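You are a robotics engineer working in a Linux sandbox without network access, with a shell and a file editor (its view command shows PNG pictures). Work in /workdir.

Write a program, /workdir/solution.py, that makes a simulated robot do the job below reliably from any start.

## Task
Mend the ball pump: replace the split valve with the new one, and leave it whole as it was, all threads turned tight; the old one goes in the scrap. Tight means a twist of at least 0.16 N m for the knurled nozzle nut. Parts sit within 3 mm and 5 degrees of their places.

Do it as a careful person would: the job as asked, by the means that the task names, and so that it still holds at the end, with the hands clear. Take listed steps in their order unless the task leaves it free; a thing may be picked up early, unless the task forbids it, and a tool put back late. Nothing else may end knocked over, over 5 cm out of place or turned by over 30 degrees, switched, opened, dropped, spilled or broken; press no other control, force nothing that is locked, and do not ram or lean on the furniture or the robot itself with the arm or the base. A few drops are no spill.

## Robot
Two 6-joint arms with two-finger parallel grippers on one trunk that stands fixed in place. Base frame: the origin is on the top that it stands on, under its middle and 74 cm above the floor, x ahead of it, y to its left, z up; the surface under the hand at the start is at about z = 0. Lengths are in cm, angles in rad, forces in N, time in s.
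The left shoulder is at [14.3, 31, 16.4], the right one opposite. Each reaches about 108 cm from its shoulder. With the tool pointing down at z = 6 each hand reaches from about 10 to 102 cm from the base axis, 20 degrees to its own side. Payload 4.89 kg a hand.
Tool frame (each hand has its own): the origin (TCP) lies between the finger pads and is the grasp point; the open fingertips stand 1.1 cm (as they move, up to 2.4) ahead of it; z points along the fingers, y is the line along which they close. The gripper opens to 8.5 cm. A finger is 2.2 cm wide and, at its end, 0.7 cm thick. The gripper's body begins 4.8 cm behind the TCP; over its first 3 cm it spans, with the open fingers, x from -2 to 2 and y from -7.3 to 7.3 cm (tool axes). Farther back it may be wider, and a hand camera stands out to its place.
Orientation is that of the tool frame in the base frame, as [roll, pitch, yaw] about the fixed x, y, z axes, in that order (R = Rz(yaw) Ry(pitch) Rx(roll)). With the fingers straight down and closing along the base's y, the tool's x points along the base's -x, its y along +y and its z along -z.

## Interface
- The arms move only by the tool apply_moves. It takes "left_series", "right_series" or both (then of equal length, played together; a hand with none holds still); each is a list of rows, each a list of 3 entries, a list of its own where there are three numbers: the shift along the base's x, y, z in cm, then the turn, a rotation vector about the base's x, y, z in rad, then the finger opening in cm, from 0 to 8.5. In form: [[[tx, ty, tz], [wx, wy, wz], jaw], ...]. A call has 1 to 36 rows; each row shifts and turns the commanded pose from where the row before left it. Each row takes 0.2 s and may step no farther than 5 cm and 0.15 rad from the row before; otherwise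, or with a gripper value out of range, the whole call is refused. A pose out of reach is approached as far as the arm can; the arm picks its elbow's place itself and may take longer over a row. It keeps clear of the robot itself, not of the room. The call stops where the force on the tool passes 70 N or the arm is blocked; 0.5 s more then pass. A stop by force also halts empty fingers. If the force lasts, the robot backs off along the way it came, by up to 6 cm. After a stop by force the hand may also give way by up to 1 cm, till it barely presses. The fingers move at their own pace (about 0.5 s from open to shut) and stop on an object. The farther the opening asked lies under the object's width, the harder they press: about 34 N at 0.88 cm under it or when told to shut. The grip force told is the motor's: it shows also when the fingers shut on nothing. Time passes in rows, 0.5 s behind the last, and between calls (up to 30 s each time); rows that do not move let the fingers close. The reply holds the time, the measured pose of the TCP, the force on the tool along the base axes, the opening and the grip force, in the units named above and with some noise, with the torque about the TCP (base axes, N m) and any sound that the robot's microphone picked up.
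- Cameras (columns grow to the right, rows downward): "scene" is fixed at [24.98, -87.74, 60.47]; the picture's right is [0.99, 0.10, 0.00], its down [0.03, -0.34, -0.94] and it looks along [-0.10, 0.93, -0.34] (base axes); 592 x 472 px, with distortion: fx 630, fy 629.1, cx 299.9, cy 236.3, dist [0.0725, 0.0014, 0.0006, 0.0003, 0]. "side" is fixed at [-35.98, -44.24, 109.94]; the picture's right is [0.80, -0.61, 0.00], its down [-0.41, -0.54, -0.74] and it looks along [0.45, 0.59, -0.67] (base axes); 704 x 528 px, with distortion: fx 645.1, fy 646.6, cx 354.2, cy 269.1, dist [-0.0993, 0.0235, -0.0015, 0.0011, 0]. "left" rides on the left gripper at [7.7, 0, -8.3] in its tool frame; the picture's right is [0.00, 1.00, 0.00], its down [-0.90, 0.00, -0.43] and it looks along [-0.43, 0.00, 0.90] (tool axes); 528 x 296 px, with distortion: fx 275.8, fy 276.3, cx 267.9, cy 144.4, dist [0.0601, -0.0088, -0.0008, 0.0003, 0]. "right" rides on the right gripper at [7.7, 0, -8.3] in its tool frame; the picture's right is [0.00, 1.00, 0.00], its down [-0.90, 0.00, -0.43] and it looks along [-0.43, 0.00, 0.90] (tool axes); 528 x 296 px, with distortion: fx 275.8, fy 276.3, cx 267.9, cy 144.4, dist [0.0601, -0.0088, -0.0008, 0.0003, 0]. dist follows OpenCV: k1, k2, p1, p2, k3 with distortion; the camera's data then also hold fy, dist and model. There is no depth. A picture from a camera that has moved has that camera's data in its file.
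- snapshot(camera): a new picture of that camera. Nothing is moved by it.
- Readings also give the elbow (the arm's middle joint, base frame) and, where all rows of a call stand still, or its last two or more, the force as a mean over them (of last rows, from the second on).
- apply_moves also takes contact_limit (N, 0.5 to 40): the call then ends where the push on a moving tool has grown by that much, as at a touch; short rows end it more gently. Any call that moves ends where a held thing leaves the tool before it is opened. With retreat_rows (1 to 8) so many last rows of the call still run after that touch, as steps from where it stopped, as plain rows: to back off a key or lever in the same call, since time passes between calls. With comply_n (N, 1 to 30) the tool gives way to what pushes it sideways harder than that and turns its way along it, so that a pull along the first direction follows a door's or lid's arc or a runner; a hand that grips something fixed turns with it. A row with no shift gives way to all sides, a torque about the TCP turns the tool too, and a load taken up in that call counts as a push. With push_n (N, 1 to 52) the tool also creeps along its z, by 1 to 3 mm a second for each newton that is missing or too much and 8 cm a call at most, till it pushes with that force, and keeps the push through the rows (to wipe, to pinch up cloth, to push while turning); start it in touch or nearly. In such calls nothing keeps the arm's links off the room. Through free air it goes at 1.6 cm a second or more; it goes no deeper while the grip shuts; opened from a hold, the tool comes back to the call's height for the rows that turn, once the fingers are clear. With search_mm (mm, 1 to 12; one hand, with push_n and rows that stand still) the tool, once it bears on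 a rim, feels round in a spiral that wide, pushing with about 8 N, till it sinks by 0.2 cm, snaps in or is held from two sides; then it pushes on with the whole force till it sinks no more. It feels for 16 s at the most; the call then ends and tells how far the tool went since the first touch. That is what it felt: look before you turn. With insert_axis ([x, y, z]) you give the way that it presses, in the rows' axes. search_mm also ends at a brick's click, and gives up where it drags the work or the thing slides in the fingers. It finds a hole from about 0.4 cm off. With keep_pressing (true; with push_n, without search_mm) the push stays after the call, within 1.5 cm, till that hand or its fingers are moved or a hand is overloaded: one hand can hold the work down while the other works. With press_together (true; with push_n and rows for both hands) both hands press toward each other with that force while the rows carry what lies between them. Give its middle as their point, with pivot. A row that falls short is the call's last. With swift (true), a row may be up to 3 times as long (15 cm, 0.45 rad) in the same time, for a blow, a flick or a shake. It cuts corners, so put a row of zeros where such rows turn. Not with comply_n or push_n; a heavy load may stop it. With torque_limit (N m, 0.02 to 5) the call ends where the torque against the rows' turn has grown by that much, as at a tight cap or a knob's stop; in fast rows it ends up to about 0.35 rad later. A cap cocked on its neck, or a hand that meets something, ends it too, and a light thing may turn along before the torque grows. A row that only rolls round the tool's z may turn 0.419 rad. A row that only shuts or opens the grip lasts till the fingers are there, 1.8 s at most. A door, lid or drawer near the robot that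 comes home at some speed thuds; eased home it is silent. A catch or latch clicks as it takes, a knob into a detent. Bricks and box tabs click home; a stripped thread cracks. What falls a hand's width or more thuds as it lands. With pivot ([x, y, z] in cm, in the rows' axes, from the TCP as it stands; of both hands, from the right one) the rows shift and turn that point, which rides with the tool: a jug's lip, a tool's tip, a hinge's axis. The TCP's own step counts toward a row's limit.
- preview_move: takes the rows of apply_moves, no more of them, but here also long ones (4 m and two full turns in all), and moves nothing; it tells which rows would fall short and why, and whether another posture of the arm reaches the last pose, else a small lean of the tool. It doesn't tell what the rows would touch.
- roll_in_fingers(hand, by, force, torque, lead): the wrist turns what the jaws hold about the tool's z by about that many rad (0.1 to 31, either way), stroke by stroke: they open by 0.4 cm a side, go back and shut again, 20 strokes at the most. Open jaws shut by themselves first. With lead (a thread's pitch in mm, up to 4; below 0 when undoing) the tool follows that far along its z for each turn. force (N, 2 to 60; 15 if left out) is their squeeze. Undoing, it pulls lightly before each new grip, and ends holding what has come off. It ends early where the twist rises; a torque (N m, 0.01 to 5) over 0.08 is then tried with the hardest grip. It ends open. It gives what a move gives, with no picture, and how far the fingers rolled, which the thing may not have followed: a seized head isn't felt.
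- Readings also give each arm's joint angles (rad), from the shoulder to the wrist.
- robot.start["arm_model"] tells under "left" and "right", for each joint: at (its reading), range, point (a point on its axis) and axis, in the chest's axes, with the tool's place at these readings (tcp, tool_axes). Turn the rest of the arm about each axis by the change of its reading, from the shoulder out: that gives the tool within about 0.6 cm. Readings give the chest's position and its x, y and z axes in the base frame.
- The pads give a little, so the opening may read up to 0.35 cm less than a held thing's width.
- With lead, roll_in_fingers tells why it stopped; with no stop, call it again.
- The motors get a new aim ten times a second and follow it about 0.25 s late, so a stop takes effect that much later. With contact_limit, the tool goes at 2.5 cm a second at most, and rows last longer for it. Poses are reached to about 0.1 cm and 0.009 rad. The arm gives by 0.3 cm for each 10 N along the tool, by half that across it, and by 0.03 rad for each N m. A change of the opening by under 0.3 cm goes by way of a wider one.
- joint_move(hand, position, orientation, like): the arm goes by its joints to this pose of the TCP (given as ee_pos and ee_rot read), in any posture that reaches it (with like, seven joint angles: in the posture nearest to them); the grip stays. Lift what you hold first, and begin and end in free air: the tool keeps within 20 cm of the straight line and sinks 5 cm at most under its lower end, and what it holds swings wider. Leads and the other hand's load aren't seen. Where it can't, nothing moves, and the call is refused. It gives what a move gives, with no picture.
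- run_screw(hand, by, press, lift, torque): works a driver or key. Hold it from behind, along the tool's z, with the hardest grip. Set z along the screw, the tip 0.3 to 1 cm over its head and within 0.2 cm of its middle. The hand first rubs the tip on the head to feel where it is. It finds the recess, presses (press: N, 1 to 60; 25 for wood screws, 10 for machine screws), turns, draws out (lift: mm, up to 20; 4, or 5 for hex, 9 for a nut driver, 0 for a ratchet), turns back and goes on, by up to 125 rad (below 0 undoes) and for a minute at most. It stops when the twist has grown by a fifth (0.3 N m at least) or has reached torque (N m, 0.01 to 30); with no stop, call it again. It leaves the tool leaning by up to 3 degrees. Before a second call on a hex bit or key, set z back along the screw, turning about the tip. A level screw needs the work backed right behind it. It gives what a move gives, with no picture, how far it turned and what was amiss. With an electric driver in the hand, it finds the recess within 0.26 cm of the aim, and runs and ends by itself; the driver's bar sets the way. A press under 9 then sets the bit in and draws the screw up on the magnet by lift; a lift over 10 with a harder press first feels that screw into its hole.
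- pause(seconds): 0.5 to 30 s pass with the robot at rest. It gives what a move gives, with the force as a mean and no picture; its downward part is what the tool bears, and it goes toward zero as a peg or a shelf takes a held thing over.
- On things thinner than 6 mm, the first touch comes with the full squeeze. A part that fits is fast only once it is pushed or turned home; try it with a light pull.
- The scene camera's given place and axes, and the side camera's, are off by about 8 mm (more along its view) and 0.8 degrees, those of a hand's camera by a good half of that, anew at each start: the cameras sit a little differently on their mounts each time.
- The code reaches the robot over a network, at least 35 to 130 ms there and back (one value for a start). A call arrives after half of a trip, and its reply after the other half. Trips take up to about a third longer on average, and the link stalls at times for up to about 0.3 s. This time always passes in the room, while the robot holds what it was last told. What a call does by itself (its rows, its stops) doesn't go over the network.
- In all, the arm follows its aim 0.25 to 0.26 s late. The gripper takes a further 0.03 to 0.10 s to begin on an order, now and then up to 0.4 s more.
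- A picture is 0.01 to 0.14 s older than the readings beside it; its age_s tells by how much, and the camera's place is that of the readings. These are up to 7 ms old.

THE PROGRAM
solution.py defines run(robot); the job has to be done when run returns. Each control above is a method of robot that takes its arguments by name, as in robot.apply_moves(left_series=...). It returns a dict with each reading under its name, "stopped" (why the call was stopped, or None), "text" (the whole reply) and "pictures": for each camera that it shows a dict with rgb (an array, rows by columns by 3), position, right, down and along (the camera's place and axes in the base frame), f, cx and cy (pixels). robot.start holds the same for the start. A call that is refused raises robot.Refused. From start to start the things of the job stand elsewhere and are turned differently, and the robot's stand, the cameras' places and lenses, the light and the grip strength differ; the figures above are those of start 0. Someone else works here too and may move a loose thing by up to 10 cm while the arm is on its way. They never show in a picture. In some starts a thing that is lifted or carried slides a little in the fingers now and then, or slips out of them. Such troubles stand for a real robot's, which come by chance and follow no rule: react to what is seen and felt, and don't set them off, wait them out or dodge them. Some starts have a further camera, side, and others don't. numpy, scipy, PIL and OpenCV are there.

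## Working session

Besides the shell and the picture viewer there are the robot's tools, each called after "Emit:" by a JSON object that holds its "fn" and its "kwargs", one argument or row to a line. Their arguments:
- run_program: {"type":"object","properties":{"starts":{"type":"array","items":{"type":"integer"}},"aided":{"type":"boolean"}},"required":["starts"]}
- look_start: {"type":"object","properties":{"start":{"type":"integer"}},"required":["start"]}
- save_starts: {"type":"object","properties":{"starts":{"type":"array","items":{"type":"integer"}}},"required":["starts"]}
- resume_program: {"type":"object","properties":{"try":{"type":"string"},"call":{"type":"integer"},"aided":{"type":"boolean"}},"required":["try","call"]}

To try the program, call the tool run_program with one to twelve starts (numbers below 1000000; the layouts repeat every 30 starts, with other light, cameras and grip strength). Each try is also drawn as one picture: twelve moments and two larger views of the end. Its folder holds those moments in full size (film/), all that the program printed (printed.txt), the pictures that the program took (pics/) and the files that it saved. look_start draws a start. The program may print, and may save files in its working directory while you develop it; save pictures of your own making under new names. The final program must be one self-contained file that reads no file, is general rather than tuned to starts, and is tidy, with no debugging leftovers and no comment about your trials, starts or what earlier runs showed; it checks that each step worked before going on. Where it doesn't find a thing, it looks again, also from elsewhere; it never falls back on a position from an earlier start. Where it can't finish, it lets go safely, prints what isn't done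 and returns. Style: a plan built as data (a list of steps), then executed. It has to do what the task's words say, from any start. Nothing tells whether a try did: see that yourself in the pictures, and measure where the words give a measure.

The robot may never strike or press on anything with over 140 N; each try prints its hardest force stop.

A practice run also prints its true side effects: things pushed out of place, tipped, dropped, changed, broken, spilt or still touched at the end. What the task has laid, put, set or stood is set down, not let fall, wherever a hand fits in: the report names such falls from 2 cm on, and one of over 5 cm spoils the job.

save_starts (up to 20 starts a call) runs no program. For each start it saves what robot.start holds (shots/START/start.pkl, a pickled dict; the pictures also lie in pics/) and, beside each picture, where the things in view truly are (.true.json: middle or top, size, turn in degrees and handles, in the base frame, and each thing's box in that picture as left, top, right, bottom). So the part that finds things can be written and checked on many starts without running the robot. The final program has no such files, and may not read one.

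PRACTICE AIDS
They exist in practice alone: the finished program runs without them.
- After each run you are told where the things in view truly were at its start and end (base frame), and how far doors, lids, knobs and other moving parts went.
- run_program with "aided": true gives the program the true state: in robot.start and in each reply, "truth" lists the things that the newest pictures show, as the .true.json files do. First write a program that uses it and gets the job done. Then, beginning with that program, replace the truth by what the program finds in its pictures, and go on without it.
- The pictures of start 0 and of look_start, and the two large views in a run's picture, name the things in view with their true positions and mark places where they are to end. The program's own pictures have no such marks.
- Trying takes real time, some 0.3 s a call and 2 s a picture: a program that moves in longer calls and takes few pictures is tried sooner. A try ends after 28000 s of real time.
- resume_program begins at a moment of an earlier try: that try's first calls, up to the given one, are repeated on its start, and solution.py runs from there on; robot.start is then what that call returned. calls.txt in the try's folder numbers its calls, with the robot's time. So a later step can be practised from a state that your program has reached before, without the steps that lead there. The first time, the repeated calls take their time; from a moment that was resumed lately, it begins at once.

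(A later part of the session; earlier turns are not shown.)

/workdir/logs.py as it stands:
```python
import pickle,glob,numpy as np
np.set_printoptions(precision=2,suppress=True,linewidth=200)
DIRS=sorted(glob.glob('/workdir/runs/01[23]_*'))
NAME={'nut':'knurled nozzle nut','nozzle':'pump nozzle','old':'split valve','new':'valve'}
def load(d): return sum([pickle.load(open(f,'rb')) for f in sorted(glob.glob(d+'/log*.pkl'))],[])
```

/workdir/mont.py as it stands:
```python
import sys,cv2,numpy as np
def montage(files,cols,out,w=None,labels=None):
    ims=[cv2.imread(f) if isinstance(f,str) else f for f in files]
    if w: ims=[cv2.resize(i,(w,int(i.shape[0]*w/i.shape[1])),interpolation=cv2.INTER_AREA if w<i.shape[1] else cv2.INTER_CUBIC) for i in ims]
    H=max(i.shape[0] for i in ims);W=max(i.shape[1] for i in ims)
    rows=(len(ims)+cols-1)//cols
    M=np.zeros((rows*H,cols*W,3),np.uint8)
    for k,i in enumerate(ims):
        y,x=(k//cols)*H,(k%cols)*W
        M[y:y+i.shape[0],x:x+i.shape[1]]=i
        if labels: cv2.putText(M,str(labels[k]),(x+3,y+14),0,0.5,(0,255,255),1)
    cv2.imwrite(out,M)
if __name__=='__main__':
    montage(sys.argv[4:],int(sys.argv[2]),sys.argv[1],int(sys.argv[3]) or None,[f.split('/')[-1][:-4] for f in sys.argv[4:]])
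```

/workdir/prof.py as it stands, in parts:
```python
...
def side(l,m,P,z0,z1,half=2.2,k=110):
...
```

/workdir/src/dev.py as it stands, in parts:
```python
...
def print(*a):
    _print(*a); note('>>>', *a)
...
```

```bash
cd /workdir && sed -n 141,345p runs/022_start1/out.txt | grep -v -E "sight_pump" | cut -c1-200
```

```text
 325.9 STEP put the new valve in
 325.9   pick_up new valve
 325.9     find new valve
 325.9       choose cost 0.00 heading 0.00 lean -0.00 jaw 6.0 room 9.1
 332.9       PIC 29 look_at<sweep [11.12  9.46 29.4 ] | split valve [4.2, 25.0, 1.6] t0 | new valve [15.7, 3.4, 0.7] t90 | nozzle [18.9, -6.1, 2.5] t0 | nozzle nut [23.0, 2.0, 0.9] t0
 332.9         sight_part  new valve [16.98 19.94  0.  ] 36 -> [[0.87, Place([15.45  2.15  0.7 ] [0.22 0.97 0.  ])]] (0.3s)
 332.9       leads_in  new valve 36 -> [Place([15.45  2.15  0.7 ] [0.22 0.97 0.  ])] (0.3s)
 332.9       choose cost 0.00 heading 1.05 lean 0.02 jaw 6.0 room 5.2
 339.6       PIC 30 look_at<look_closely [16.15  3.56 12.74] | split valve [4.2, 25.0, 1.6] t0 | new valve [15.7, 3.4, 0.7] t90 | nozzle [18.9, -6.1, 2.5] t0 | nozzle nut [23.0, 2.0, 0.9] t0
 339.6       sight_part  new valve [15.72  3.32  0.7 ] 12 -> [[0.91938776, Place([15.41  2.25  0.7 ] [0.21 0.98 0.  ])]] (0.3s)
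 339.6       choose cost 0.75 heading -4.19 lean 0.02 jaw 6.0 room 4.5
 343.6       PIC 31 look_at<look_closely [15.81  4.06 12.89] | new valve [15.7, 3.4, 0.7] t90 | nozzle [18.9, -6.1, 2.5] t0 | nozzle nut [23.0, 2.0, 0.9] t0
 343.6       sight_part  new valve [15.66  3.43  0.7 ] 12 -> [[0.9198506, Place([15.4   2.25  0.7 ] [0.22 0.98 0.  ])]] (0.3s)
 343.6     choose cost 4.60 heading 1.35 lean -0.20 jaw 3.2 room 2.7
 347.3     PIC 32 pick_up<g [16.12  5.37 10.61] | new valve [15.7, 3.4, 0.7] t90 | nozzle [18.9, -6.1, 2.5] t0 | nozzle nut [23.0, 2.0, 0.9] t0
 347.3     check_place  new valve Place([15.4   2.25  0.7 ] [0.22 0.98 0.  ]) -> Place([15.38  2.25  0.7 ] [0.21 0.98 0.  ]) (0.1s)
 348.8     PIC 33 pick_up<g [15.79  4.46  6.02] | new valve [15.7, 3.4, 0.7] t90 | nozzle [18.9, -6.1, 2.5] t0 | nozzle nut [23.0, 2.0, 0.9] t0
 348.8     check_place  new valve Place([15.38  2.25  0.7 ] [0.21 0.98 0.  ]) -> Place([15.41  2.3   0.7 ] [0.21 0.98 0.  ]) (0.1s)
 353.1     hold new valve [1.26 0.   2.34] lean 1.37 w 1.37 err [-0.07  0.07 -0.01]
 355.6   set_down
 355.6     choose cost 0.45 heading 1.31 lean -0.20 jaw 3.2 room 2.5
 360.1     PIC 34 check_hold<g [27.02 -9.57  8.67] | new valve [26.9, -10.1, 6.7] t90 | nozzle [18.9, -6.1, 2.5] t0 | nozzle nut [23.0, 2.0, 0.9] t0
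 360.1     hold new valve [1.26 0.   2.37] lean 1.37 w 1.37 err [-0.05  0.02  0.09]
 360.1     is_bare [ 26.96 -10.02   0.  ] [#] -> True (0.0s)
 360.1     lower [27.1  -9.53  2.76] #
 364.8       touch True [27.1  -9.42  2.65] foot [ 26.65 -11.07   0.58]
 364.8       let_go
 368.2   pick_up new valve
 368.2     find new valve
 368.2       choose cost 0.00 heading 0.52 lean 0.02 jaw 6.0 room 10.1
 371.6       PIC 35 look_at<look_closely [ 27.51 -10.04  12.82] | new valve [27.0, -10.0, 0.7] t90 | nozzle [18.9, -6.1, 2.5] t0 | nozzle nut [23.0, 2.0, 0.9] t0
 371.6       sight_part  new valve [26.97 -9.91  0.58] 12 -> [[0.9183746, Place([ 26.64 -11.14   0.7 ] [0.28 0.96 0.  ])]] (0.3s)
 371.6       choose cost 0.76 heading 1.57 lean 0.02 jaw 6.0 room 8.1
 375.5       PIC 36 look_at<look_closely [27.39 -9.58 12.85] | new valve [27.0, -10.0, 0.7] t90 | nozzle [18.9, -6.1, 2.5] t0 | nozzle nut [23.0, 2.0, 0.9] t0
 375.5       sight_part  new valve [26.97 -9.99  0.7 ] 12 -> [[0.90881747, Place([ 26.65 -11.06   0.7 ] [0.26 0.97 0.  ])]] (0.3s)
 375.5     choose cost 0.00 heading 1.31 lean -0.87 jaw 3.2 room 2.6
 379.4     PIC 37 pick_up<g [29.16 -2.43  7.69] | new valve [27.0, -10.0, 0.7] t90 | nozzle [18.9, -6.1, 2.5] t0 | nozzle nut [23.0, 2.0, 0.9] t0
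 379.4     check_place  new valve Place([ 26.65 -11.06   0.7 ] [0.26 0.97 0.  ]) -> Place([ 26.65 -11.18   0.7 ] [0.26 0.97 0.  ]) (0.1s)
 381.0     PIC 38 pick_up<g [28.13 -6.03  4.67] | new valve [27.0, -10.0, 0.7] t90 | nozzle [18.9, -6.1, 2.5] t0 | nozzle nut [23.0, 2.0, 0.9] t0
 381.0     check_place  new valve Place([ 26.65 -11.18   0.7 ] [0.26 0.97 0.  ]) -> Place([ 26.67 -11.18   0.7 ] [0.25 0.97 0.  ]) (0.1s)
 385.2     hold new valve [ 0.44 -0.    3.31] lean 0.70 w 1.4 err [0.02 0.06 0.02]
 387.8   set_down
 387.8     choose cost 0.15 heading 0.79 lean 0.70 jaw 3.2 room 2.5
 395.4     PIC 39 check_hold<g [25.58  8.54  8.95] | new valve [26.8, 9.8, 7.3] t179 | nozzle [18.9, -6.1, 2.5] t0 | nozzle nut [23.0, 2.0, 0.9] t0
 395.4     hold new valve [ 0.44 -0.    3.26] lean 0.70 w 1.4 err [-0.06 -0.03 -0.05]
 395.4     is_bare [26.96  9.98  0.  ] [#] -> True (0.0s)
 395.4     lower [25.71  8.73  2.77] #
 400.1       touch True [25.69  8.65  2.84] foot [26.94  9.9   0.06]
 400.1       let_go
 403.4   pick_up new valve
 403.4     find new valve
 403.4       choose cost 0.00 heading 1.05 lean 0.02 jaw 6.0 room 6.5
 406.7       PIC 40 look_at<look_closely [27.51 10.09 12.92]
 406.7       sight_part  new valve [26.94  9.9   1.26] 12 -> [[0.89544797, Place([26.95  9.94  0.  ] [0. 0. 1.])]] (0.3s)
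 406.7       choose cost 0.78 heading 0.00 lean 0.02 jaw 6.0 room 8.1
 410.6       PIC 41 look_at<look_closely [27.37  9.5  12.77]
 410.6       sight_part  new valve [26.95  9.94  1.2 ] 12 -> [[0.91, Place([26.99  9.92  0.  ] [0. 0. 1.])]] (0.3s)
 410.6       shows_dimple Place([26.95  9.94  0.  ] [0. 0. 1.]) -> False (0.0s)
 410.6       shows_dimple Place([26.99  9.92  0.  ] [0. 0. 1.]) -> False (0.0s)
 410.6     choose cost 0.00 heading 1.31 lean -0.79 jaw 3.2 room 3.2
 416.2     PIC 42 pick_up<g [28.91 16.84  8.68]
 416.2     check_place  new valve Place([26.99  9.92  2.4 ] [-0. -0. -1.]) -> Place([26.92  9.9   2.4 ] [ 0.  0. -1.]) (0.0s)
 417.7     PIC 43 pick_up<g [28.05 13.66  5.4 ]
 417.7     check_place  new valve Place([26.92  9.9   2.4 ] [ 0.  0. -1.]) -> Place([26.94  9.94  2.4 ] [ 0.  0. -1.]) (0.1s)
 422.1     hold new valve [0.82 0.   1.75] lean 2.35 w 1.42 err 
 424.8   set_down
 424.8     choose cost 0.90 heading 1.57 lean 0.78 jaw 3.2 room 2.6
 435.4     PIC 44 check_hold<g [28.94 12.05  8.45] | split valve [4.2, 25.0, 1.6] t0 | new valve [29.0, 13.9, 6.5] t84 | nozzle [18.9, -6.1, 2.5] t0 | nozzle nut [23.0, 2.0, 0.9] t0
 435.4     hold new valve [0.82 0.   1.83] lean 2.35 w 1.42 err [-0.1   0.06 -0.02]
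 435.4     is_bare [28.96 13.98  0.  ] [#] -> True (0.0s)
 435.4     lower [28.96 12.07  2.58] #
 439.7       touch True [28.94 11.99  2.76] foot [28.94 12.69  0.88]
 439.7       let_go
 443.1   pick_up new valve
 443.1     find new valve
 443.1       choose cost 0.00 heading 1.05 lean 0.02 jaw 6.0 room 5.8
 446.7       PIC 45 look_at<look_closely [29.56 14.16 12.86] | new valve [28.9, 13.9, 0.7] t90 | nozzle [18.9, -6.1, 2.5] t0 | nozzle nut [23.0, 2.0, 0.9] t0
 446.7       sight_part  new valve [28.94 13.89  0.88] 12 -> [[0.9173146, Place([29.  12.7  0.7] [-0.02  1.    0.  ])]] (0.3s)
 446.7       choose cost 0.77 heading 0.00 lean 0.02 jaw 6.0 room 7.9
 450.4       PIC 46 look_at<look_closely [29.47 13.56 12.79] | new valve [28.9, 13.9, 0.7] t90 | nozzle [18.9, -6.1, 2.5] t0 | nozzle nut [23.0, 2.0, 0.9] t0
 450.4       sight_part  new valve [28.97 13.9   0.7 ] 12 -> [[0.9201983, Place([28.96 12.67  0.7 ] [0.01 1.   0.  ])]] (0.3s)
 450.4     choose cost 0.00 heading 1.56 lean -0.87 jaw 3.2 room 3.0
 457.9     PIC 47 pick_up<g [29.   21.39  7.55] | new valve [28.9, 13.9, 0.7] t90 | nozzle [18.9, -6.1, 2.5] t0 | nozzle nut [23.0, 2.0, 0.9] t0
 457.9     check_place  new valve Place([28.96 12.67  0.7 ] [0.01 1.   0.  ]) -> Place([28.96 12.63  0.7 ] [-0.01  1.    0.  ]) (0.1s)
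 459.4     PIC 48 pick_up<g [28.98 17.84  4.57] | new valve [28.9, 13.9, 0.7] t90 | nozzle [18.9, -6.1, 2.5] t0 | nozzle nut [23.0, 2.0, 0.9] t0
 459.4     check_place  new valve Place([28.96 12.63  0.7 ] [-0.01  1.    0.  ]) -> Place([28.92 12.65  0.7 ] [-0.  1.  0.]) (0.1s)
 463.5     hold new valve [0.51 0.   3.37] lean 0.70 w 1.41 err [ 0.03 -0.02  0.04]
 466.0   set_down
 466.0     choose cost 0.15 heading 0.79 lean 0.70 jaw 3.2 room 2.6
 469.5 FOLLOW FAILED right [28.28 18.88 11.03] stopped in row 10 (right hand): the held thing left the tool; the commanded pose is now the measured one _elbow: [18.01, -13.48, 44.97] right joints allo
 469.5 >>> Setback: the new valve has slipped out of the fingers.
 469.5 recover
 469.5   let_go
 473.1   inspect
 473.1     choose cost 0.00 heading 1.57 lean 0.35 jaw 6.0 room 7.5
 477.4     PIC 49 look_at<inspect [17.48 18.01 25.59] | split valve [4.2, 25.0, 1.6] t0 | new valve [29.3, 26.3, 0.7] t90 | nozzle [18.9, -6.1, 2.5] t0 | nozzle nut [23.0, 2.0, 0.9] t0
 477.4 STEP put the new valve in
 477.4   pick_up new valve
 477.4     find new valve
 477.4       choose cost 0.00 heading 0.00 lean -0.00 jaw 6.0 room 9.1
 484.6       PIC 50 look_at<sweep [11.1   9.47 29.43] | split valve [4.2, 25.0, 1.6] t0 | new valve [29.3, 26.3, 0.7] t90 | nozzle [18.9, -6.1, 2.5] t0 | nozzle nut [23.0, 2.0, 0.9] t0
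 484.6         sight_part  new valve [17.01 19.96  0.  ] 36 -> [[0.8788117, Place([29.26 25.18  0.7 ] [-0.  1.  0.])]] (0.3s)
 484.6       leads_in  new valve 36 -> [Place([29.26 25.18  0.7 ] [-0.  1.  0.])] (0.3s)
 484.6       choose cost 0.00 heading 1.05 lean 0.02 jaw 6.0 room 7.5
 490.4       PIC 51 look_at<look_closely [29.72 26.45 12.74] | new valve [29.3, 26.3, 0.7] t90 | nozzle [18.9, -6.1, 2.5] t0 | nozzle nut [23.0, 2.0, 0.9] t0
 490.4       sight_part  new valve [29.26 26.38  0.7 ] 12 -> [[0.9238014, Place([29.33 25.12  0.7 ] [-0.01  1.    0.  ])]] (0.2s)
 490.4       choose cost 0.76 heading -4.19 lean 0.02 jaw 6.0 room 6.1
 494.3       PIC 52 look_at<look_closely [29.58 26.95 12.9 ] | split valve [4.2, 25.0, 1.6] t0 | new valve [29.3, 26.3, 0.7] t90 | nozzle [18.9, -6.1, 2.5] t0 | nozzle nut [23.0, 2.0, 0.9] t0
 494.3       sight_part  new valve [29.32 26.32  0.7 ] 12 -> [[0.9217979, Place([29.26 25.14  0.7 ] [0. 1. 0.])]] (0.2s)
 494.3     choose cost 4.00 heading 1.57 lean -0.00 jaw 3.2 room 3.9
 497.2     PIC 53 pick_up<g [29.29 26.39 10.57] | new valve [29.3, 26.3, 0.7] t90 | nozzle [18.9, -6.1, 2.5] t0 | nozzle nut [23.0, 2.0, 0.9] t0
 497.2     check_place  new valve Place([29.26 25.14  0.7 ] [0. 1. 0.]) -> Place([29.26 25.14  0.7 ] [0. 1. 0.]) (0.1s)
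 498.8     PIC 54 pick_up<g [29.33 26.24  5.87] | new valve [29.3, 26.3, 0.7] t90 | nozzle [18.9, -6.1, 2.5] t0 | nozzle nut [23.0, 2.0, 0.9] t0
 498.8     check_place  new valve Place([29.26 25.14  0.7 ] [0. 1. 0.]) -> Place([29.26 25.14  0.7 ] [-0.01  1.    0.  ]) (0.1s)
 503.1     hold new valve [1.27 0.   1.79] lean 1.57 w 1.41 err [-0.04  0.04  0.  ]
 505.7   set_down
 505.7     choose cost 0.45 heading -0.79 lean 0.00 jaw 3.2 room 2.9
 513.8     PIC 55 check_hold<g [ 27.07 -10.15   8.57] | new valve [27.0, -10.1, 6.8] t90 | nozzle [18.9, -6.1, 2.5] t0 | nozzle nut [23.0, 2.0, 0.9] t0
 513.8     hold new valve [1.27 0.   1.81] lean 1.57 w 1.41 err [-0.01  0.01  0.04]
 513.8     is_bare [ 26.96 -10.02   0.  ] [#] -> True (0.0s)
 513.8     lower [ 27.01 -10.07   2.51] #
 518.3       touch True [ 27.05 -10.04   2.48] foot [26.14 -9.14  0.67]
 518.3       let_go
 521.6   pick_up new valve
 521.6     find new valve
 521.6       choose cost 0.00 heading 0.52 lean 0.02 jaw 6.0 room 10.1
 526.3       PIC 56 look_at<look_closely [ 27.6  -10.16  12.78] | new valve [27.0, -9.9, 0.7] t90 | nozzle [18.9, -6.1, 2.5] t0 | nozzle nut [23.0, 2.0, 0.9] t0
 526.3       sight_part  new valve [26.99 -9.99  0.67] 12 -> [[0.91863656, Place([ 27.94 -10.73   0.7 ] [-0.72  0.7   0.  ])]] (0.3s)
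 526.3       choose cost 0.76 heading 1.57 lean 0.02 jaw 6.0 room 8.0
 530.2       PIC 57 look_at<look_closely [27.53 -9.44 12.82] | new valve [27.0, -9.9, 0.7] t90 | nozzle [18.9, -6.1, 2.5] t0 | nozzle nut [23.0, 2.0, 0.9] t0
 530.2       sight_part  new valve [27.08 -9.89  0.7 ] 12 -> [[0.9010658, Place([26.14 -9.    0.7 ] [ 0.71 -0.7   0.  ])]] (0.3s)
 530.2     choose cost 0.00 heading -0.77 lean -0.87 jaw 3.2 room 2.7
 538.3     PIC 58 pick_up<g [ 32.51 -15.26   7.7 ] | new valve [27.0, -9.9, 0.7] t90 | nozzle [18.9, -6.1, 2.5] t0 | nozzle nut [23.0, 2.0, 0.9] t0
 538.3     check_place  new valve Place([26.14 -9.    0.7 ] [ 0.71 -0.7   0.  ]) -> Place([26.16 -9.06  0.7 ] [ 0.71 -0.7   0.  ]) (0.1s)
 540.8 FOLLOW FAILED right [ 30.68 -12.75   5.01]  t_grasp_force: 0.1 right_joint angles: [0.098, 0.194, 0.0, 2.292, 1.815, 0.99, 0.634] right_elbow: [13.87, -40.53, 58.21] right joints allow a turn a
 540.8 >>> Setback: the hand did not get where it was sent (out of reach).
 540.8 recover
 540.8   let_go
 546.3 FOLLOW FAILED right [ 29.84 -12.69  10.57]  idth: 4.2 right_grasp_force: 0.0 right_joint angles: [0.079, 0.035, 0.0, 2.279, 1.653, 0.956, 0.635] right_elbow: [7.49, -41.37, 58.99] right joints 
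 546.3 >>> Setback: the hand did not get where it was sent (out of reach).
 546.3 recover
 546.3   let_go
 550.6   inspect
 550.6     choose cost 0.00 heading 1.57 lean 0.35 jaw 6.0 room 7.5
 559.4     PIC 59 look_at<inspect [17.44 17.8  25.59] | split valve [4.2, 25.0, 1.6] t0 | new valve [27.0, -9.9, 0.7] t90 | nozzle [18.9, -6.1, 2.5] t0 | nozzle nut [23.0, 2.0, 0.9] t0
 559.4 STEP put the new valve in
 559.4   pick_up new valve
 559.4     find new valve
 559.4       choose cost 0.00 heading 0.52 lean 0.02 jaw 6.0 room 10.1
 566.5       PIC 60 look_at<look_closely [ 27.64 -10.15  12.84] | new valve [27.0, -9.9, 0.7] t90 | nozzle [18.9, -6.1, 2.5] t0 | nozzle nut [23.0, 2.0, 0.9] t0
 566.5       sight_part  new valve [27.02 -9.9   0.7 ] 12 -> [[0.90756375, Place([ 27.9  -10.74   0.7 ] [-0.71  0.71  0.  ])]] (0.3s)
 566.5       choose cost 0.77 heading 1.57 lean 0.02 jaw 6.0 room 8.0
 570.2       PIC 61 look_at<look_closely [27.5  -9.55 12.84] | new valve [27.0, -9.9, 0.7] t90 | nozzle [18.9, -6.1, 2.5] t0 | nozzle nut [23.0, 2.0, 0.9] t0
 570.2       sight_part  new valve [27.05 -9.9   0.7 ] 12 -> [[0.9159411, Place([ 27.88 -10.69   0.7 ] [-0.71  0.71  0.  ])]] (0.2s)
 570.2     choose cost 0.00 heading -0.79 lean -0.87 jaw 3.2 room 2.7
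 577.5     PIC 62 pick_up<g [ 32.51 -15.4    7.7 ] | new valve [27.0, -9.9, 0.7] t90 | nozzle [18.9, -6.1, 2.5] t0 | nozzle nut [23.0, 2.0, 0.9] t0
 577.5     check_place  new valve Place([26.18 -8.99  0.7 ] [ 0.71 -0.71 -0.  ]) -> Place([26.15 -9.07  0.7 ] [ 0.72 -0.7   0.  ]) (0.1s)
 580.0 FOLLOW FAILED right [ 30.8  -13.03   4.99]  _grasp_force: 0.0 right_joint angles: [0.093, 0.195, 0.0, 2.288, 1.808, 0.997, 0.625] right_elbow: [14.04, -40.33, 58.24] right joints allow a turn a
 580.0 >>> Setback: the hand did not get where it was sent (out of reach).
 580.0 recover
 580.0   let_go
 585.3 FOLLOW FAILED right [ 29.93 -12.85  10.47]  width: 4.17 right_grasp_force: 0.2 right_joint angles: [0.075, 0.038, 0.0, 2.279, 1.653, 0.96, 0.63] right_elbow: [7.24, -41.24, 58.61] right joints 
 585.3 >>> Setback: the hand did not get where it was sent (out of reach).
 585.3 recover
 585.3   let_go
 588.7   inspect
 588.7     choose cost 0.00 heading 1.57 lean 0.35 jaw 6.0 room 7.5
 597.6     PIC 63 look_at<inspect [17.47 17.95 25.79] | split valve [4.2, 25.0, 1.6] t0 | new valve [27.2, -16.8, 0.7] t90 | nozzle [18.9, -6.1, 2.5] t0 | nozzle nut [23.0, 2.0, 0.9] t0
 597.6 STEP put the new valve in
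 597.6   pick_up new valve
 597.6     find new valve
 597.6       choose cost 0.00 heading 0.52 lean 0.02 jaw 6.0 room 10.1
 604.9       PIC 64 look_at<look_closely [ 27.69 -10.11  12.83] | new valve [27.2, -16.8, 0.7] t90 | nozzle [18.9, -6.1, 2.5] t0 | nozzle nut [23.0, 2.0, 0.9] t0
 604.9       sight_part  new valve [27.01 -9.91  0.7 ] 12 -> [[0.9313707, Place([ 27.22 -18.06   0.7 ] [-0.02  1.    0.  ])]] (0.3s)
 604.9       choose cost 0.77 heading 1.57 lean 0.02 jaw 6.0 room 11.2
 609.2       PIC 65 look_at<look_closely [ 27.64 -16.33  12.85] | new valve [27.2, -16.8, 0.7] t90 | nozzle [18.9, -6.1, 2.5] t0 | nozzle nut [23.0, 2.0, 0.9] t0
 609.2       sight_part  new valve [ 27.19 -16.86   0.7 ] 12 -> [[0.86, Place([ 27.16 -16.79   0.  ] [0. 0. 1.])]] (0.2s)
 609.2       choose cost 0.77 heading 0.52 lean 0.02 jaw 6.0 room 11.8
 612.9       PIC 66 look_at<look_closely [ 27.72 -16.98  12.97] | new valve [27.2, -16.8, 0.7] t90 | nozzle [18.9, -6.1, 2.5] t0 | nozzle nut [23.0, 2.0, 0.9] t0
 612.9       sight_part  new valve [ 27.16 -16.79   1.2 ] 12 -> [[0.9125063, Place([ 27.22 -18.04   0.7 ] [-0.02  1.    0.  ])]] (0.2s)
 612.9       choose cost 0.75 heading -0.52 lean 0.02 jaw 6.0 room 11.4
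 616.8       PIC 67 look_at<look_closely [ 27.26 -17.5   13.01] | new valve [27.2, -16.8, 0.7] t90 | nozzle [18.9, -6.1, 2.5] t0 | nozzle nut [23.0, 2.0, 0.9] t0
 616.8       sight_part  new valve [ 27.2  -16.84   0.7 ] 12 -> [[0.9134789, Place([ 27.19 -18.09   0.7 ] [-0.01  1.    0.  ])]] (0.2s)
 616.8     choose cost 4.00 heading -4.70 lean -0.00 jaw 3.2 room 4.4
 623.5     PIC 68 pick_up<g [ 27.   -16.84  10.61] | new valve [27.2, -16.8, 0.7] t90 | nozzle [18.9, -6.1, 2.5] t0 | nozzle nut [23.0, 2.0, 0.9] t0
 623.5     check_place  new valve Place([ 27.17 -15.69   0.7 ] [ 0.01 -1.   -0.  ]) -> None (0.1s)
 624.7     find new valve
 624.7       choose cost 0.00 heading 0.52 lean 0.02 jaw 6.0 room 11.9
 628.6       PIC 69 look_at<look_closely [ 27.76 -17.09  12.87] | new valve [27.2, -16.8, 0.7] t90 | nozzle [18.9, -6.1, 2.5] t0 | nozzle nut [23.0, 2.0, 0.9] t0
 628.6       sight_part  new valve [ 27.18 -16.89   0.7 ] 12 -> [[0.9095006, Place([ 27.23 -18.01   0.7 ] [-0.03  1.    0.  ])]] (0.2s)
```

```bash
cd /workdir && grep -H "DROP split" runs/02*/out.txt; for s in 6 4 11; do echo == $s; awk '/DROP split/{f=1} f{print} /STEP put the new/{if(f)exit}' runs/022_start$s/out.txt | grep -E "DROP|PIC|hold|touch" | sed -E 's/\| (new valve|nozzle).*//' | cut -c1-170; done; cat show.py; cat lib.py
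```

```text
runs/020_start1/out.txt: 284.2 DROP split valve [ 4.96 24.49 20.18]
runs/020_start6/out.txt: 298.3 DROP split valve [18.76 35.7  18.64]
runs/020_start8/out.txt: 268.0 DROP split valve [21.52 40.53 18.65]
runs/022_start11/out.txt: 271.6 DROP split valve [ 4.47 20.23 20.25]
runs/022_start4/out.txt: 278.5 DROP split valve [25.58 24.9  20.11]
runs/022_start6/out.txt: 286.9 DROP split valve [18.65 35.77 18.65]
== 6
 286.9 DROP split valve [18.65 35.77 18.65]
 300.5     PIC 22 look_at<inspect [16.77 17.33 25.58] | split valve [18.3, 38.2, 1.1] t90 
 306.2   PIC 23 look_at<views [18.55 35.85 23.45] | split valve [18.3, 38.2, 1.1] t90 
 312.9       PIC 24 look_at<sweep [10.77 10.2  29.78] | split valve [18.3, 38.2, 1.1] t90 
 320.3       PIC 25 look_at<look_closely [19.09 36.02 19.64] | split valve [18.3, 38.2, 1.1] t90 
 327.4       PIC 26 look_at<look_closely [20.65 39.89 12.89] | split valve [18.3, 38.2, 1.1] t90 
 336.8     PIC 27 pick_up<g [20.39 38.35 10.95] | split valve [18.3, 38.2, 1.1] t90 
 338.5     PIC 28 pick_up<g [19.51 38.39  6.28] | split valve [18.3, 38.2, 1.1] t90 
 343.0     hold split valve [-0.1   1.2   2.09] lean 1.57 w 2.41 err [-0.05  0.05  0.01]
 349.0   PIC 29 check_hold<g [19.77 36.28 13.19] | split valve [19.6, 36.3, 11.1] t90 
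 349.0   hold split valve [-0.1   1.2   2.22] lean 1.57 w 2.41 err [0.06 0.06 0.13]
 354.5     touch True [19.74 36.31  3.19] foot [19.95 35.13  0.97]
 364.1     PIC 30 look_at<look_closely [19.49 36.15 13.17] | split valve [19.7, 36.3, 1.1] t90 
 371.5     PIC 31 look_at<look_closely [19.55 36.46 13.13] | split valve [19.7, 36.3, 1.1] t90 
 376.9     PIC 32 look_at<inspect [16.76 17.31 25.78] | split valve [19.7, 36.3, 1.1] t90 
== 4
 278.5 DROP split valve [25.58 24.9  20.11]
 288.4     PIC 22 look_at<inspect [17.4  18.25 25.5 ] | split valve [26.9, 25.5, 1.6] t0 
 293.6   PIC 23 look_at<views [30.16 27.32 22.83] | split valve [26.9, 25.5, 1.6] t0 
 298.1       PIC 24 look_at<sweep [11.57  9.56 29.18] | split valve [26.9, 25.5, 1.6] t0 
 303.8       PIC 25 look_at<look_closely [27.74 26.32 12.56] | split valve [26.9, 25.5, 1.6] t0 
 307.5       PIC 26 look_at<look_closely [26.82 26.39 12.61] | split valve [26.9, 25.5, 1.6] t0 
 314.3     PIC 27 pick_up<g [32.53 27.07 10.39] | split valve [26.9, 25.5, 1.6] t0 
 315.8     PIC 28 pick_up<g [29.77 26.24  6.55] | split valve [26.9, 25.5, 1.6] t0 
 319.8     hold split valve [-0.75  0.    3.58] lean -0.60 w 1.39 err [0.04 0.02 0.03]
 325.2   PIC 29 check_hold<g [30.42 27.61 14.08] | split valve [29.6, 27.4, 11.7] t12 
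 325.2   hold split valve [-0.75  0.    3.58] lean -0.60 w 1.39 err [ 0.07 -0.    0.07]
 330.2     touch True [30.46 27.61  4.1 ] foot [29.78 27.45  0.51]
 336.9     PIC 30 look_at<look_closely [30.37 27.93 12.59] | split valve [29.9, 27.5, 1.6] t0 
 340.8     PIC 31 look_at<look_closely [29.87 28.43 12.56] | split valve [29.9, 27.5, 1.6] t0 
 345.5     PIC 32 look_at<inspect [17.53 18.25 25.53] | split valve [29.9, 27.5, 1.6] t0 
== 11
 271.6 DROP split valve [ 4.47 20.23 20.25]
 282.5     PIC 20 look_at<inspect [16.68 17.93 25.26] | split valve [3.3, 20.4, 1.6] t0 
 287.4   PIC 21 look_at<views [ 2.21 19.06 22.9 ] | split valve [3.3, 20.4, 1.6] t0 
 292.8       PIC 22 look_at<sweep [11.08 10.11 29.2 ] | split valve [3.3, 20.4, 1.6] t0 
 299.4       PIC 23 look_at<look_closely [ 3.27 20.76 12.54] | split valve [3.3, 20.4, 1.6] t0 
 303.4       PIC 24 look_at<look_closely [ 3.53 20.76 12.45] | split valve [3.3, 20.4, 1.6] t0 
 307.2     PIC 25 pick_up<g [ 3.32 20.35 12.11] | split valve [3.3, 20.4, 1.6] t0 
 308.7     PIC 26 pick_up<g [ 3.31 20.36  7.52] | split valve [3.3, 20.4, 1.6] t0 
 313.1     hold split valve [ 0.02 -0.    3.75] lean 0.00 w 1.41 err [ 0.03  0.   -0.  ]
 318.0   PIC 27 check_hold<g [ 2.23 20.41 14.18] | split valve [2.2, 20.4, 11.7] t1 
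 318.0   hold split valve [0.02 0.   3.87] lean 0.00 w 1.41 err [ 0.01 -0.04  0.19]
 323.2     touch True [ 2.31 20.4   4.14] foot [ 2.3  20.39  0.27]
 328.6     PIC 28 look_at<look_closely [ 2.04 20.69 12.44] | split valve [2.3, 20.4, 1.6] t0 
 332.6     PIC 29 look_at<look_closely [ 2.48 20.67 12.5 ] | split valve [2.3, 20.4, 1.6] t0 
 338.4     PIC 30 look_at<inspect [16.69 17.82 25.32] | split valve [2.3, 20.4, 1.6] t0 
import sys,pickle,cv2
from mont import montage
from logs import load
L=load(sys.argv[1])
cols=int(sys.argv[2]); w=int(sys.argv[3])
idx=[int(a) for a in sys.argv[4:]] or range(len(L))
montage([L[i]['pic']['rgb'][:,:,::-1].copy() for i in idx],cols,'v/a.png',w or None,[f"{i} {L[i]['tag']}" for i in idx])
for _f in ('motion','things','vision','job'): exec(compile(open(f'/workdir/src/{_f}.py').read(),_f,'exec'))
from logs import *
from mont import montage
import time
REF=pickle.load(open('/workdir/ref2.pkl','rb'))
PART={'nut':NUT,'nozzle':NOZZLE,'old':OLD_VALVE,'new':NEW_VALVE}
def mkview(cam,l): return View(cam,l['pic']['rgb'],l['pose'],l['jaw'])
def calib(L,idx=(1,2,3,4,5,7)):
    cam=Camera(L[1]['pic'],L[1]['pose']); c=np.array(L[1]['known']['pump nozzle']['centre'])+[0.5,-0.5,0]; S=[]
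    for i in idx:
        v=mkview(cam,L[i]); cc,yaw,px=find_screws(v,c,np.pi/2+np.arange(-0.06,0.061,0.02),2.0); S.append((v,px))
    return cam,calibrate(cam,S,c,np.pi/2),S
def overlay(v,solids,k=4,pad=14):
    P=np.vstack([v.project(s.points) for s in solids]); a=np.maximum(P.min(0)-pad,0).astype(int); b=np.minimum(P.max(0)+pad,[528,296]).astype(int)
    im=(255*(v.rgb[a[1]:b[1],a[0]:b[0],::-1]/255.)**0.6).astype(np.uint8); im[v.hidden[a[1]:b[1],a[0]:b[0]],0]=160
    k=max(1,300//max(im.shape[:2])); im=cv2.resize(im,None,fx=k,fy=k,interpolation=cv2.INTER_CUBIC)
    for s in solids:
        if s.material!='hole': cv2.polylines(im,[cv2.convexHull((((v.project(s.points)-a+0.5)*k-0.5)*16).astype(np.int32))],True,(0,255,255),1,cv2.LINE_AA,4)
    return im
M0=Rotation.from_matrix(np.array([[0,-0.9027,-0.4303],[1,0,0],[0,-0.4303,0.9027]])).as_matrix()
def refcam(d,L):
    cam=Camera(L[1]['pic'],L[1]['pose']); x=REF[d]; cam.place=np.array([7.7,0,-8.3])+M0@x[:3]; cam.axes=M0@turn(x[3:6]); return cam
def newview(l):
    cam=Camera(l['pic'],l['pose']); cam.place,cam.axes=l['mount']; cam.table=l['table']; return View(cam,l['pic']['rgb'],l['pose'],l['jaw'])
BYNAME={p.name:p for p in PART.values()}
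def newbench(l):
    b=Bench(); b.__dict__.update(l['bench']); b.stack=[BYNAME[n] for n in b.stack]; return b
```

```bash
cd /workdir && python3 show.py 022_start1 2 528 58 67 68 69 && cp v/a.png v/b.png && sed -n 141,156p runs/022_start7/out.txt | cut -c1-220
```

```text
Traceback (most recent call last):
  File "/workdir/show.py", line 7, in <module>
    montage([L[i]['pic']['rgb'][:,:,::-1].copy() for i in idx],cols,'v/a.png',w or None,[f"{i} {L[i]['tag']}" for i in idx])
             ~^^^
IndexError: list index out of range
```

```bash
cd /workdir && cat logs.py; ls -la runs/022_start1 | head -20; ls runs/022_start1/pics | wc -l; ls runs/022_start1/pics | head -5; sed -n 141,156p runs/022_start7/out.txt | cut -c1-220
```

```text
import pickle,glob,numpy as np
np.set_printoptions(precision=2,suppress=True,linewidth=200)
DIRS=sorted(glob.glob('/workdir/runs/01[23]_*'))
NAME={'nut':'knurled nozzle nut','nozzle':'pump nozzle','old':'split valve','new':'valve'}
def load(d): return sum([pickle.load(open(f,'rb')) for f in sorted(glob.glob(d+'/log*.pkl'))],[])
total 43640
drwxr-xr-x  4 agent agent     4096 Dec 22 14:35 .
drwxr-xr-x 92 agent agent     4096 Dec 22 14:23 ..
-rw-r--r--  1 agent agent     9970 Jan  1  1970 calls.txt
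drwxr-xr-x  2 agent agent     4096 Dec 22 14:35 film
-rw-r--r--  1 agent agent  1201210 Jan  1  1970 film.png
-rw-r--r--  1 agent agent 32947556 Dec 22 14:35 log.pkl
-rw-r--r--  1 agent agent 10363051 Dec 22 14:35 log1.pkl
-rw-r--r--  1 agent agent    39754 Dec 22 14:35 out.txt
drwxr-xr-x  2 agent agent    12288 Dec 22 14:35 pics
-rw-r--r--  1 agent agent      647 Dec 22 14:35 printed.txt
-rw-r--r--  1 agent agent    80753 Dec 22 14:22 solution.py
192
000_left.json
000_left.png
000_right.json
000_right.png
000_scene.json
 332.0 STEP put the new valve in
 332.0   pick_up new valve
 332.0     find new valve
 332.0       choose cost 0.00 heading 0.00 lean -0.00 jaw 6.0 room 9.1
 339.1       PIC 29 look_at<sweep [11.31  9.64 28.65] | split valve [22.3, 40.9, 1.6] t0 | new valve [16.1, 34.0, 0.7] t90 | nozzle [23.0, 8.0, 2.5] t0 | nozzle nut [19.0, -0.1, 0.9] t0
 339.1         sight_part  new valve [16.98 19.82  0.  ] 36 -> [[0.84753734, Place([15.84 32.85  0.7 ] [0.17 0.98 0.  ])]] (0.3s)
 339.1       leads_in  new valve 36 -> [Place([15.84 32.85  0.7 ] [0.17 0.98 0.  ])] (0.3s)
 339.1       choose cost 1.75 heading -4.19 lean 0.02 jaw 6.0 room 3.7
 346.4       PIC 30 look_at<look_closely [17.41 32.53 18.58] | split valve [22.3, 40.9, 1.6] t0 | new valve [16.1, 34.0, 0.7] t90 | nozzle [23.0, 8.0, 2.5] t0 | nozzle nut [19.0, -0.1, 0.9] t0
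 346.4       sight_part  new valve [16.04 34.03  0.7 ] 12 -> [[0.8806581, Place([15.87 32.77  0.7 ] [0.15 0.99 0.  ])]] (0.4s)
 346.4       choose cost 2.80 heading 0.52 lean -0.23 jaw 6.0 room 2.2
 353.6       PIC 31 look_at<look_closely [18.97 35.24 11.51] | split valve [22.3, 40.9, 1.6] t0 | new valve [16.1, 34.0, 0.7] t90 | nozzle [23.0, 8.0, 2.5] t0 | nozzle nut [19.0, -0.1, 0.9] t0
 353.6       sight_part  new valve [16.05 33.96  0.7 ] 12 -> [[0.88221663, Place([15.83 32.78  0.7 ] [0.15 0.99 0.  ])]] (0.2s)
 353.6 >>> Setback: there is no room for the hand.
 353.6 recover
 353.6   let_go
```

```bash
cd /workdir && python3 - <<'EOF'
from lib import *
A=load('runs/022_start1'); B=load('runs/022_start7')
montage([l['pic']['rgb'][:,:,::-1].copy() for l in (A[58],A[68],B[30],B[31])],2,'v/a.png',None,['1:58','1:68','7:30','7:31'])
pickle.dump(dict(a=A[68],b=B[31]),open('cases.pkl','wb'))
EOF
```

```text
(no output)
```

View /workdir/v/a.png

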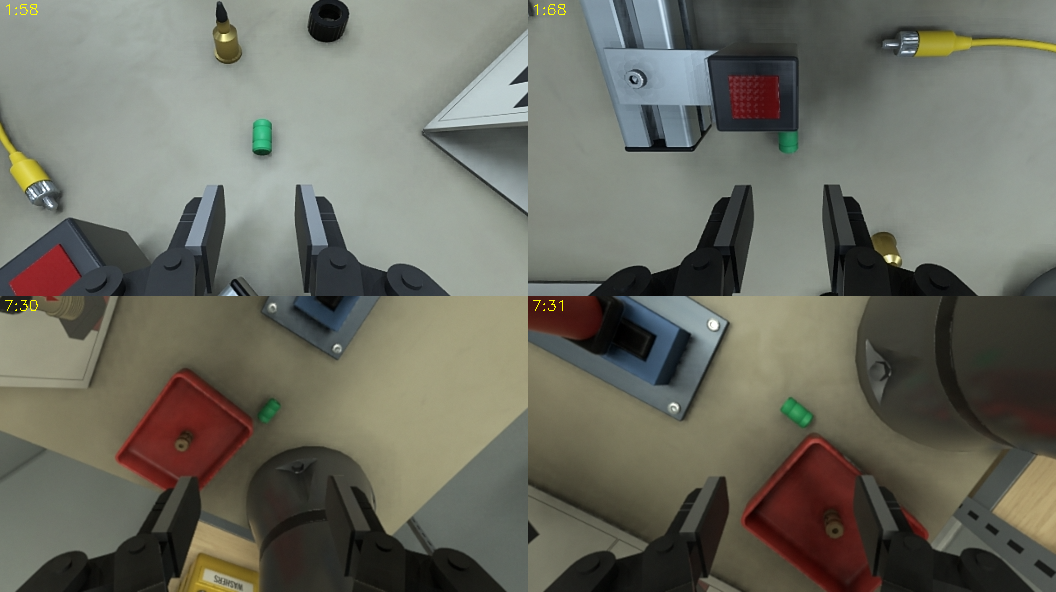

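View /workdir/runs/022_start1/film.png

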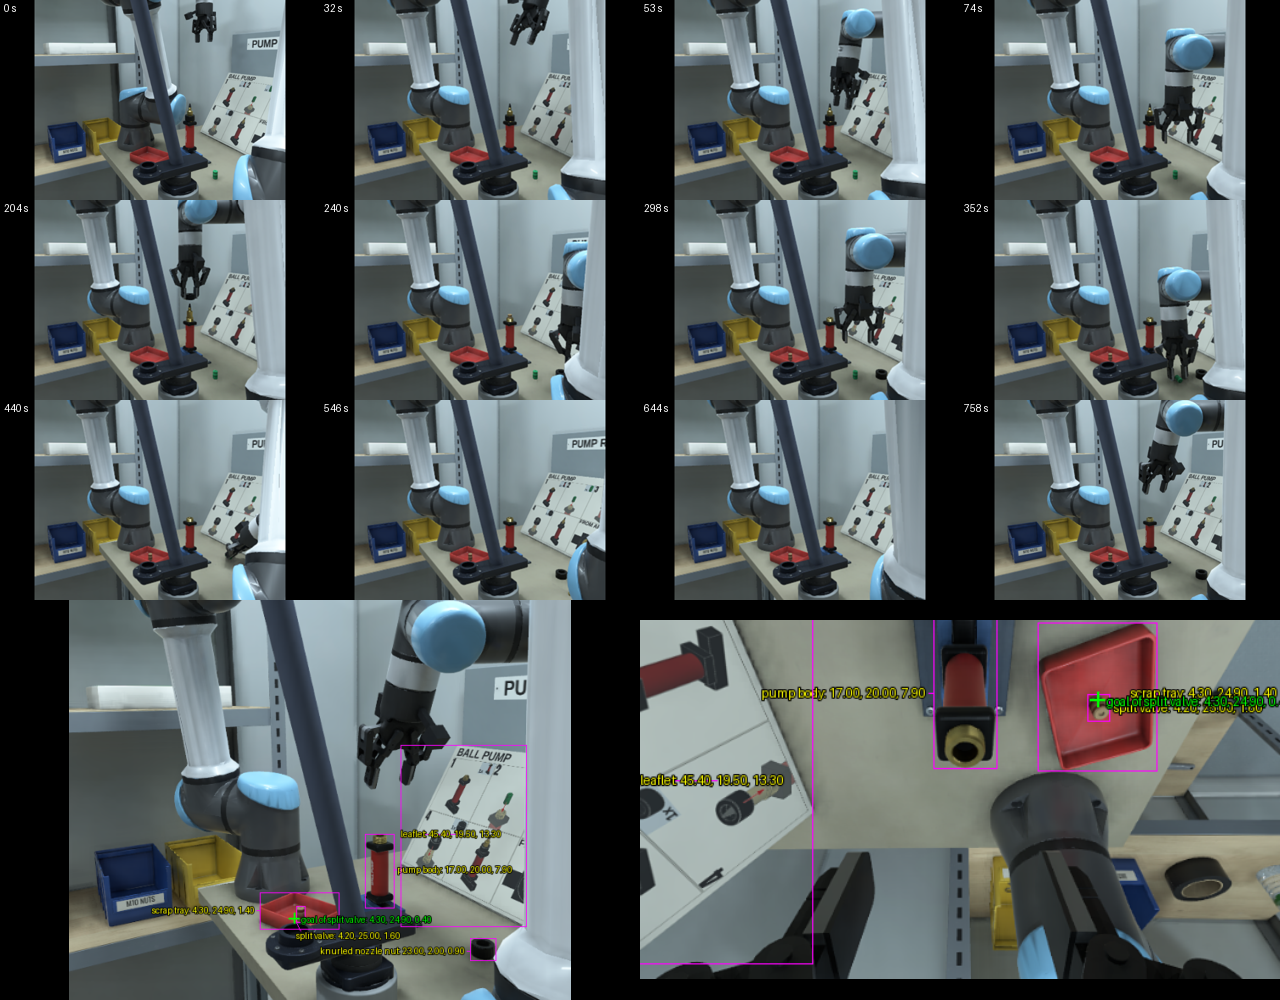

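```bash
cd /workdir && python3 - <<'EOF'
from lib import *
import glob
ims=[];tags=[]
for s in (0,1,2,3,4,5,6,7,8):
    f=glob.glob(f'shots/{s}/pics/*side.png')
    if f: ims.append(cv2.imread(f[0])); tags.append(str(s))
print(tags)
A=load('runs/022_start1')
montage(ims[:4]+[cv2.resize(A[i]['pic']['rgb'][:,:,::-1].copy(),(704,395)) for i in (2,29)],2,'v/a.png',640,tags[:4]+['a','b'])
EOF
```

```text
['0', '1', '2', '3', '4', '5', '6', '7', '8']
```

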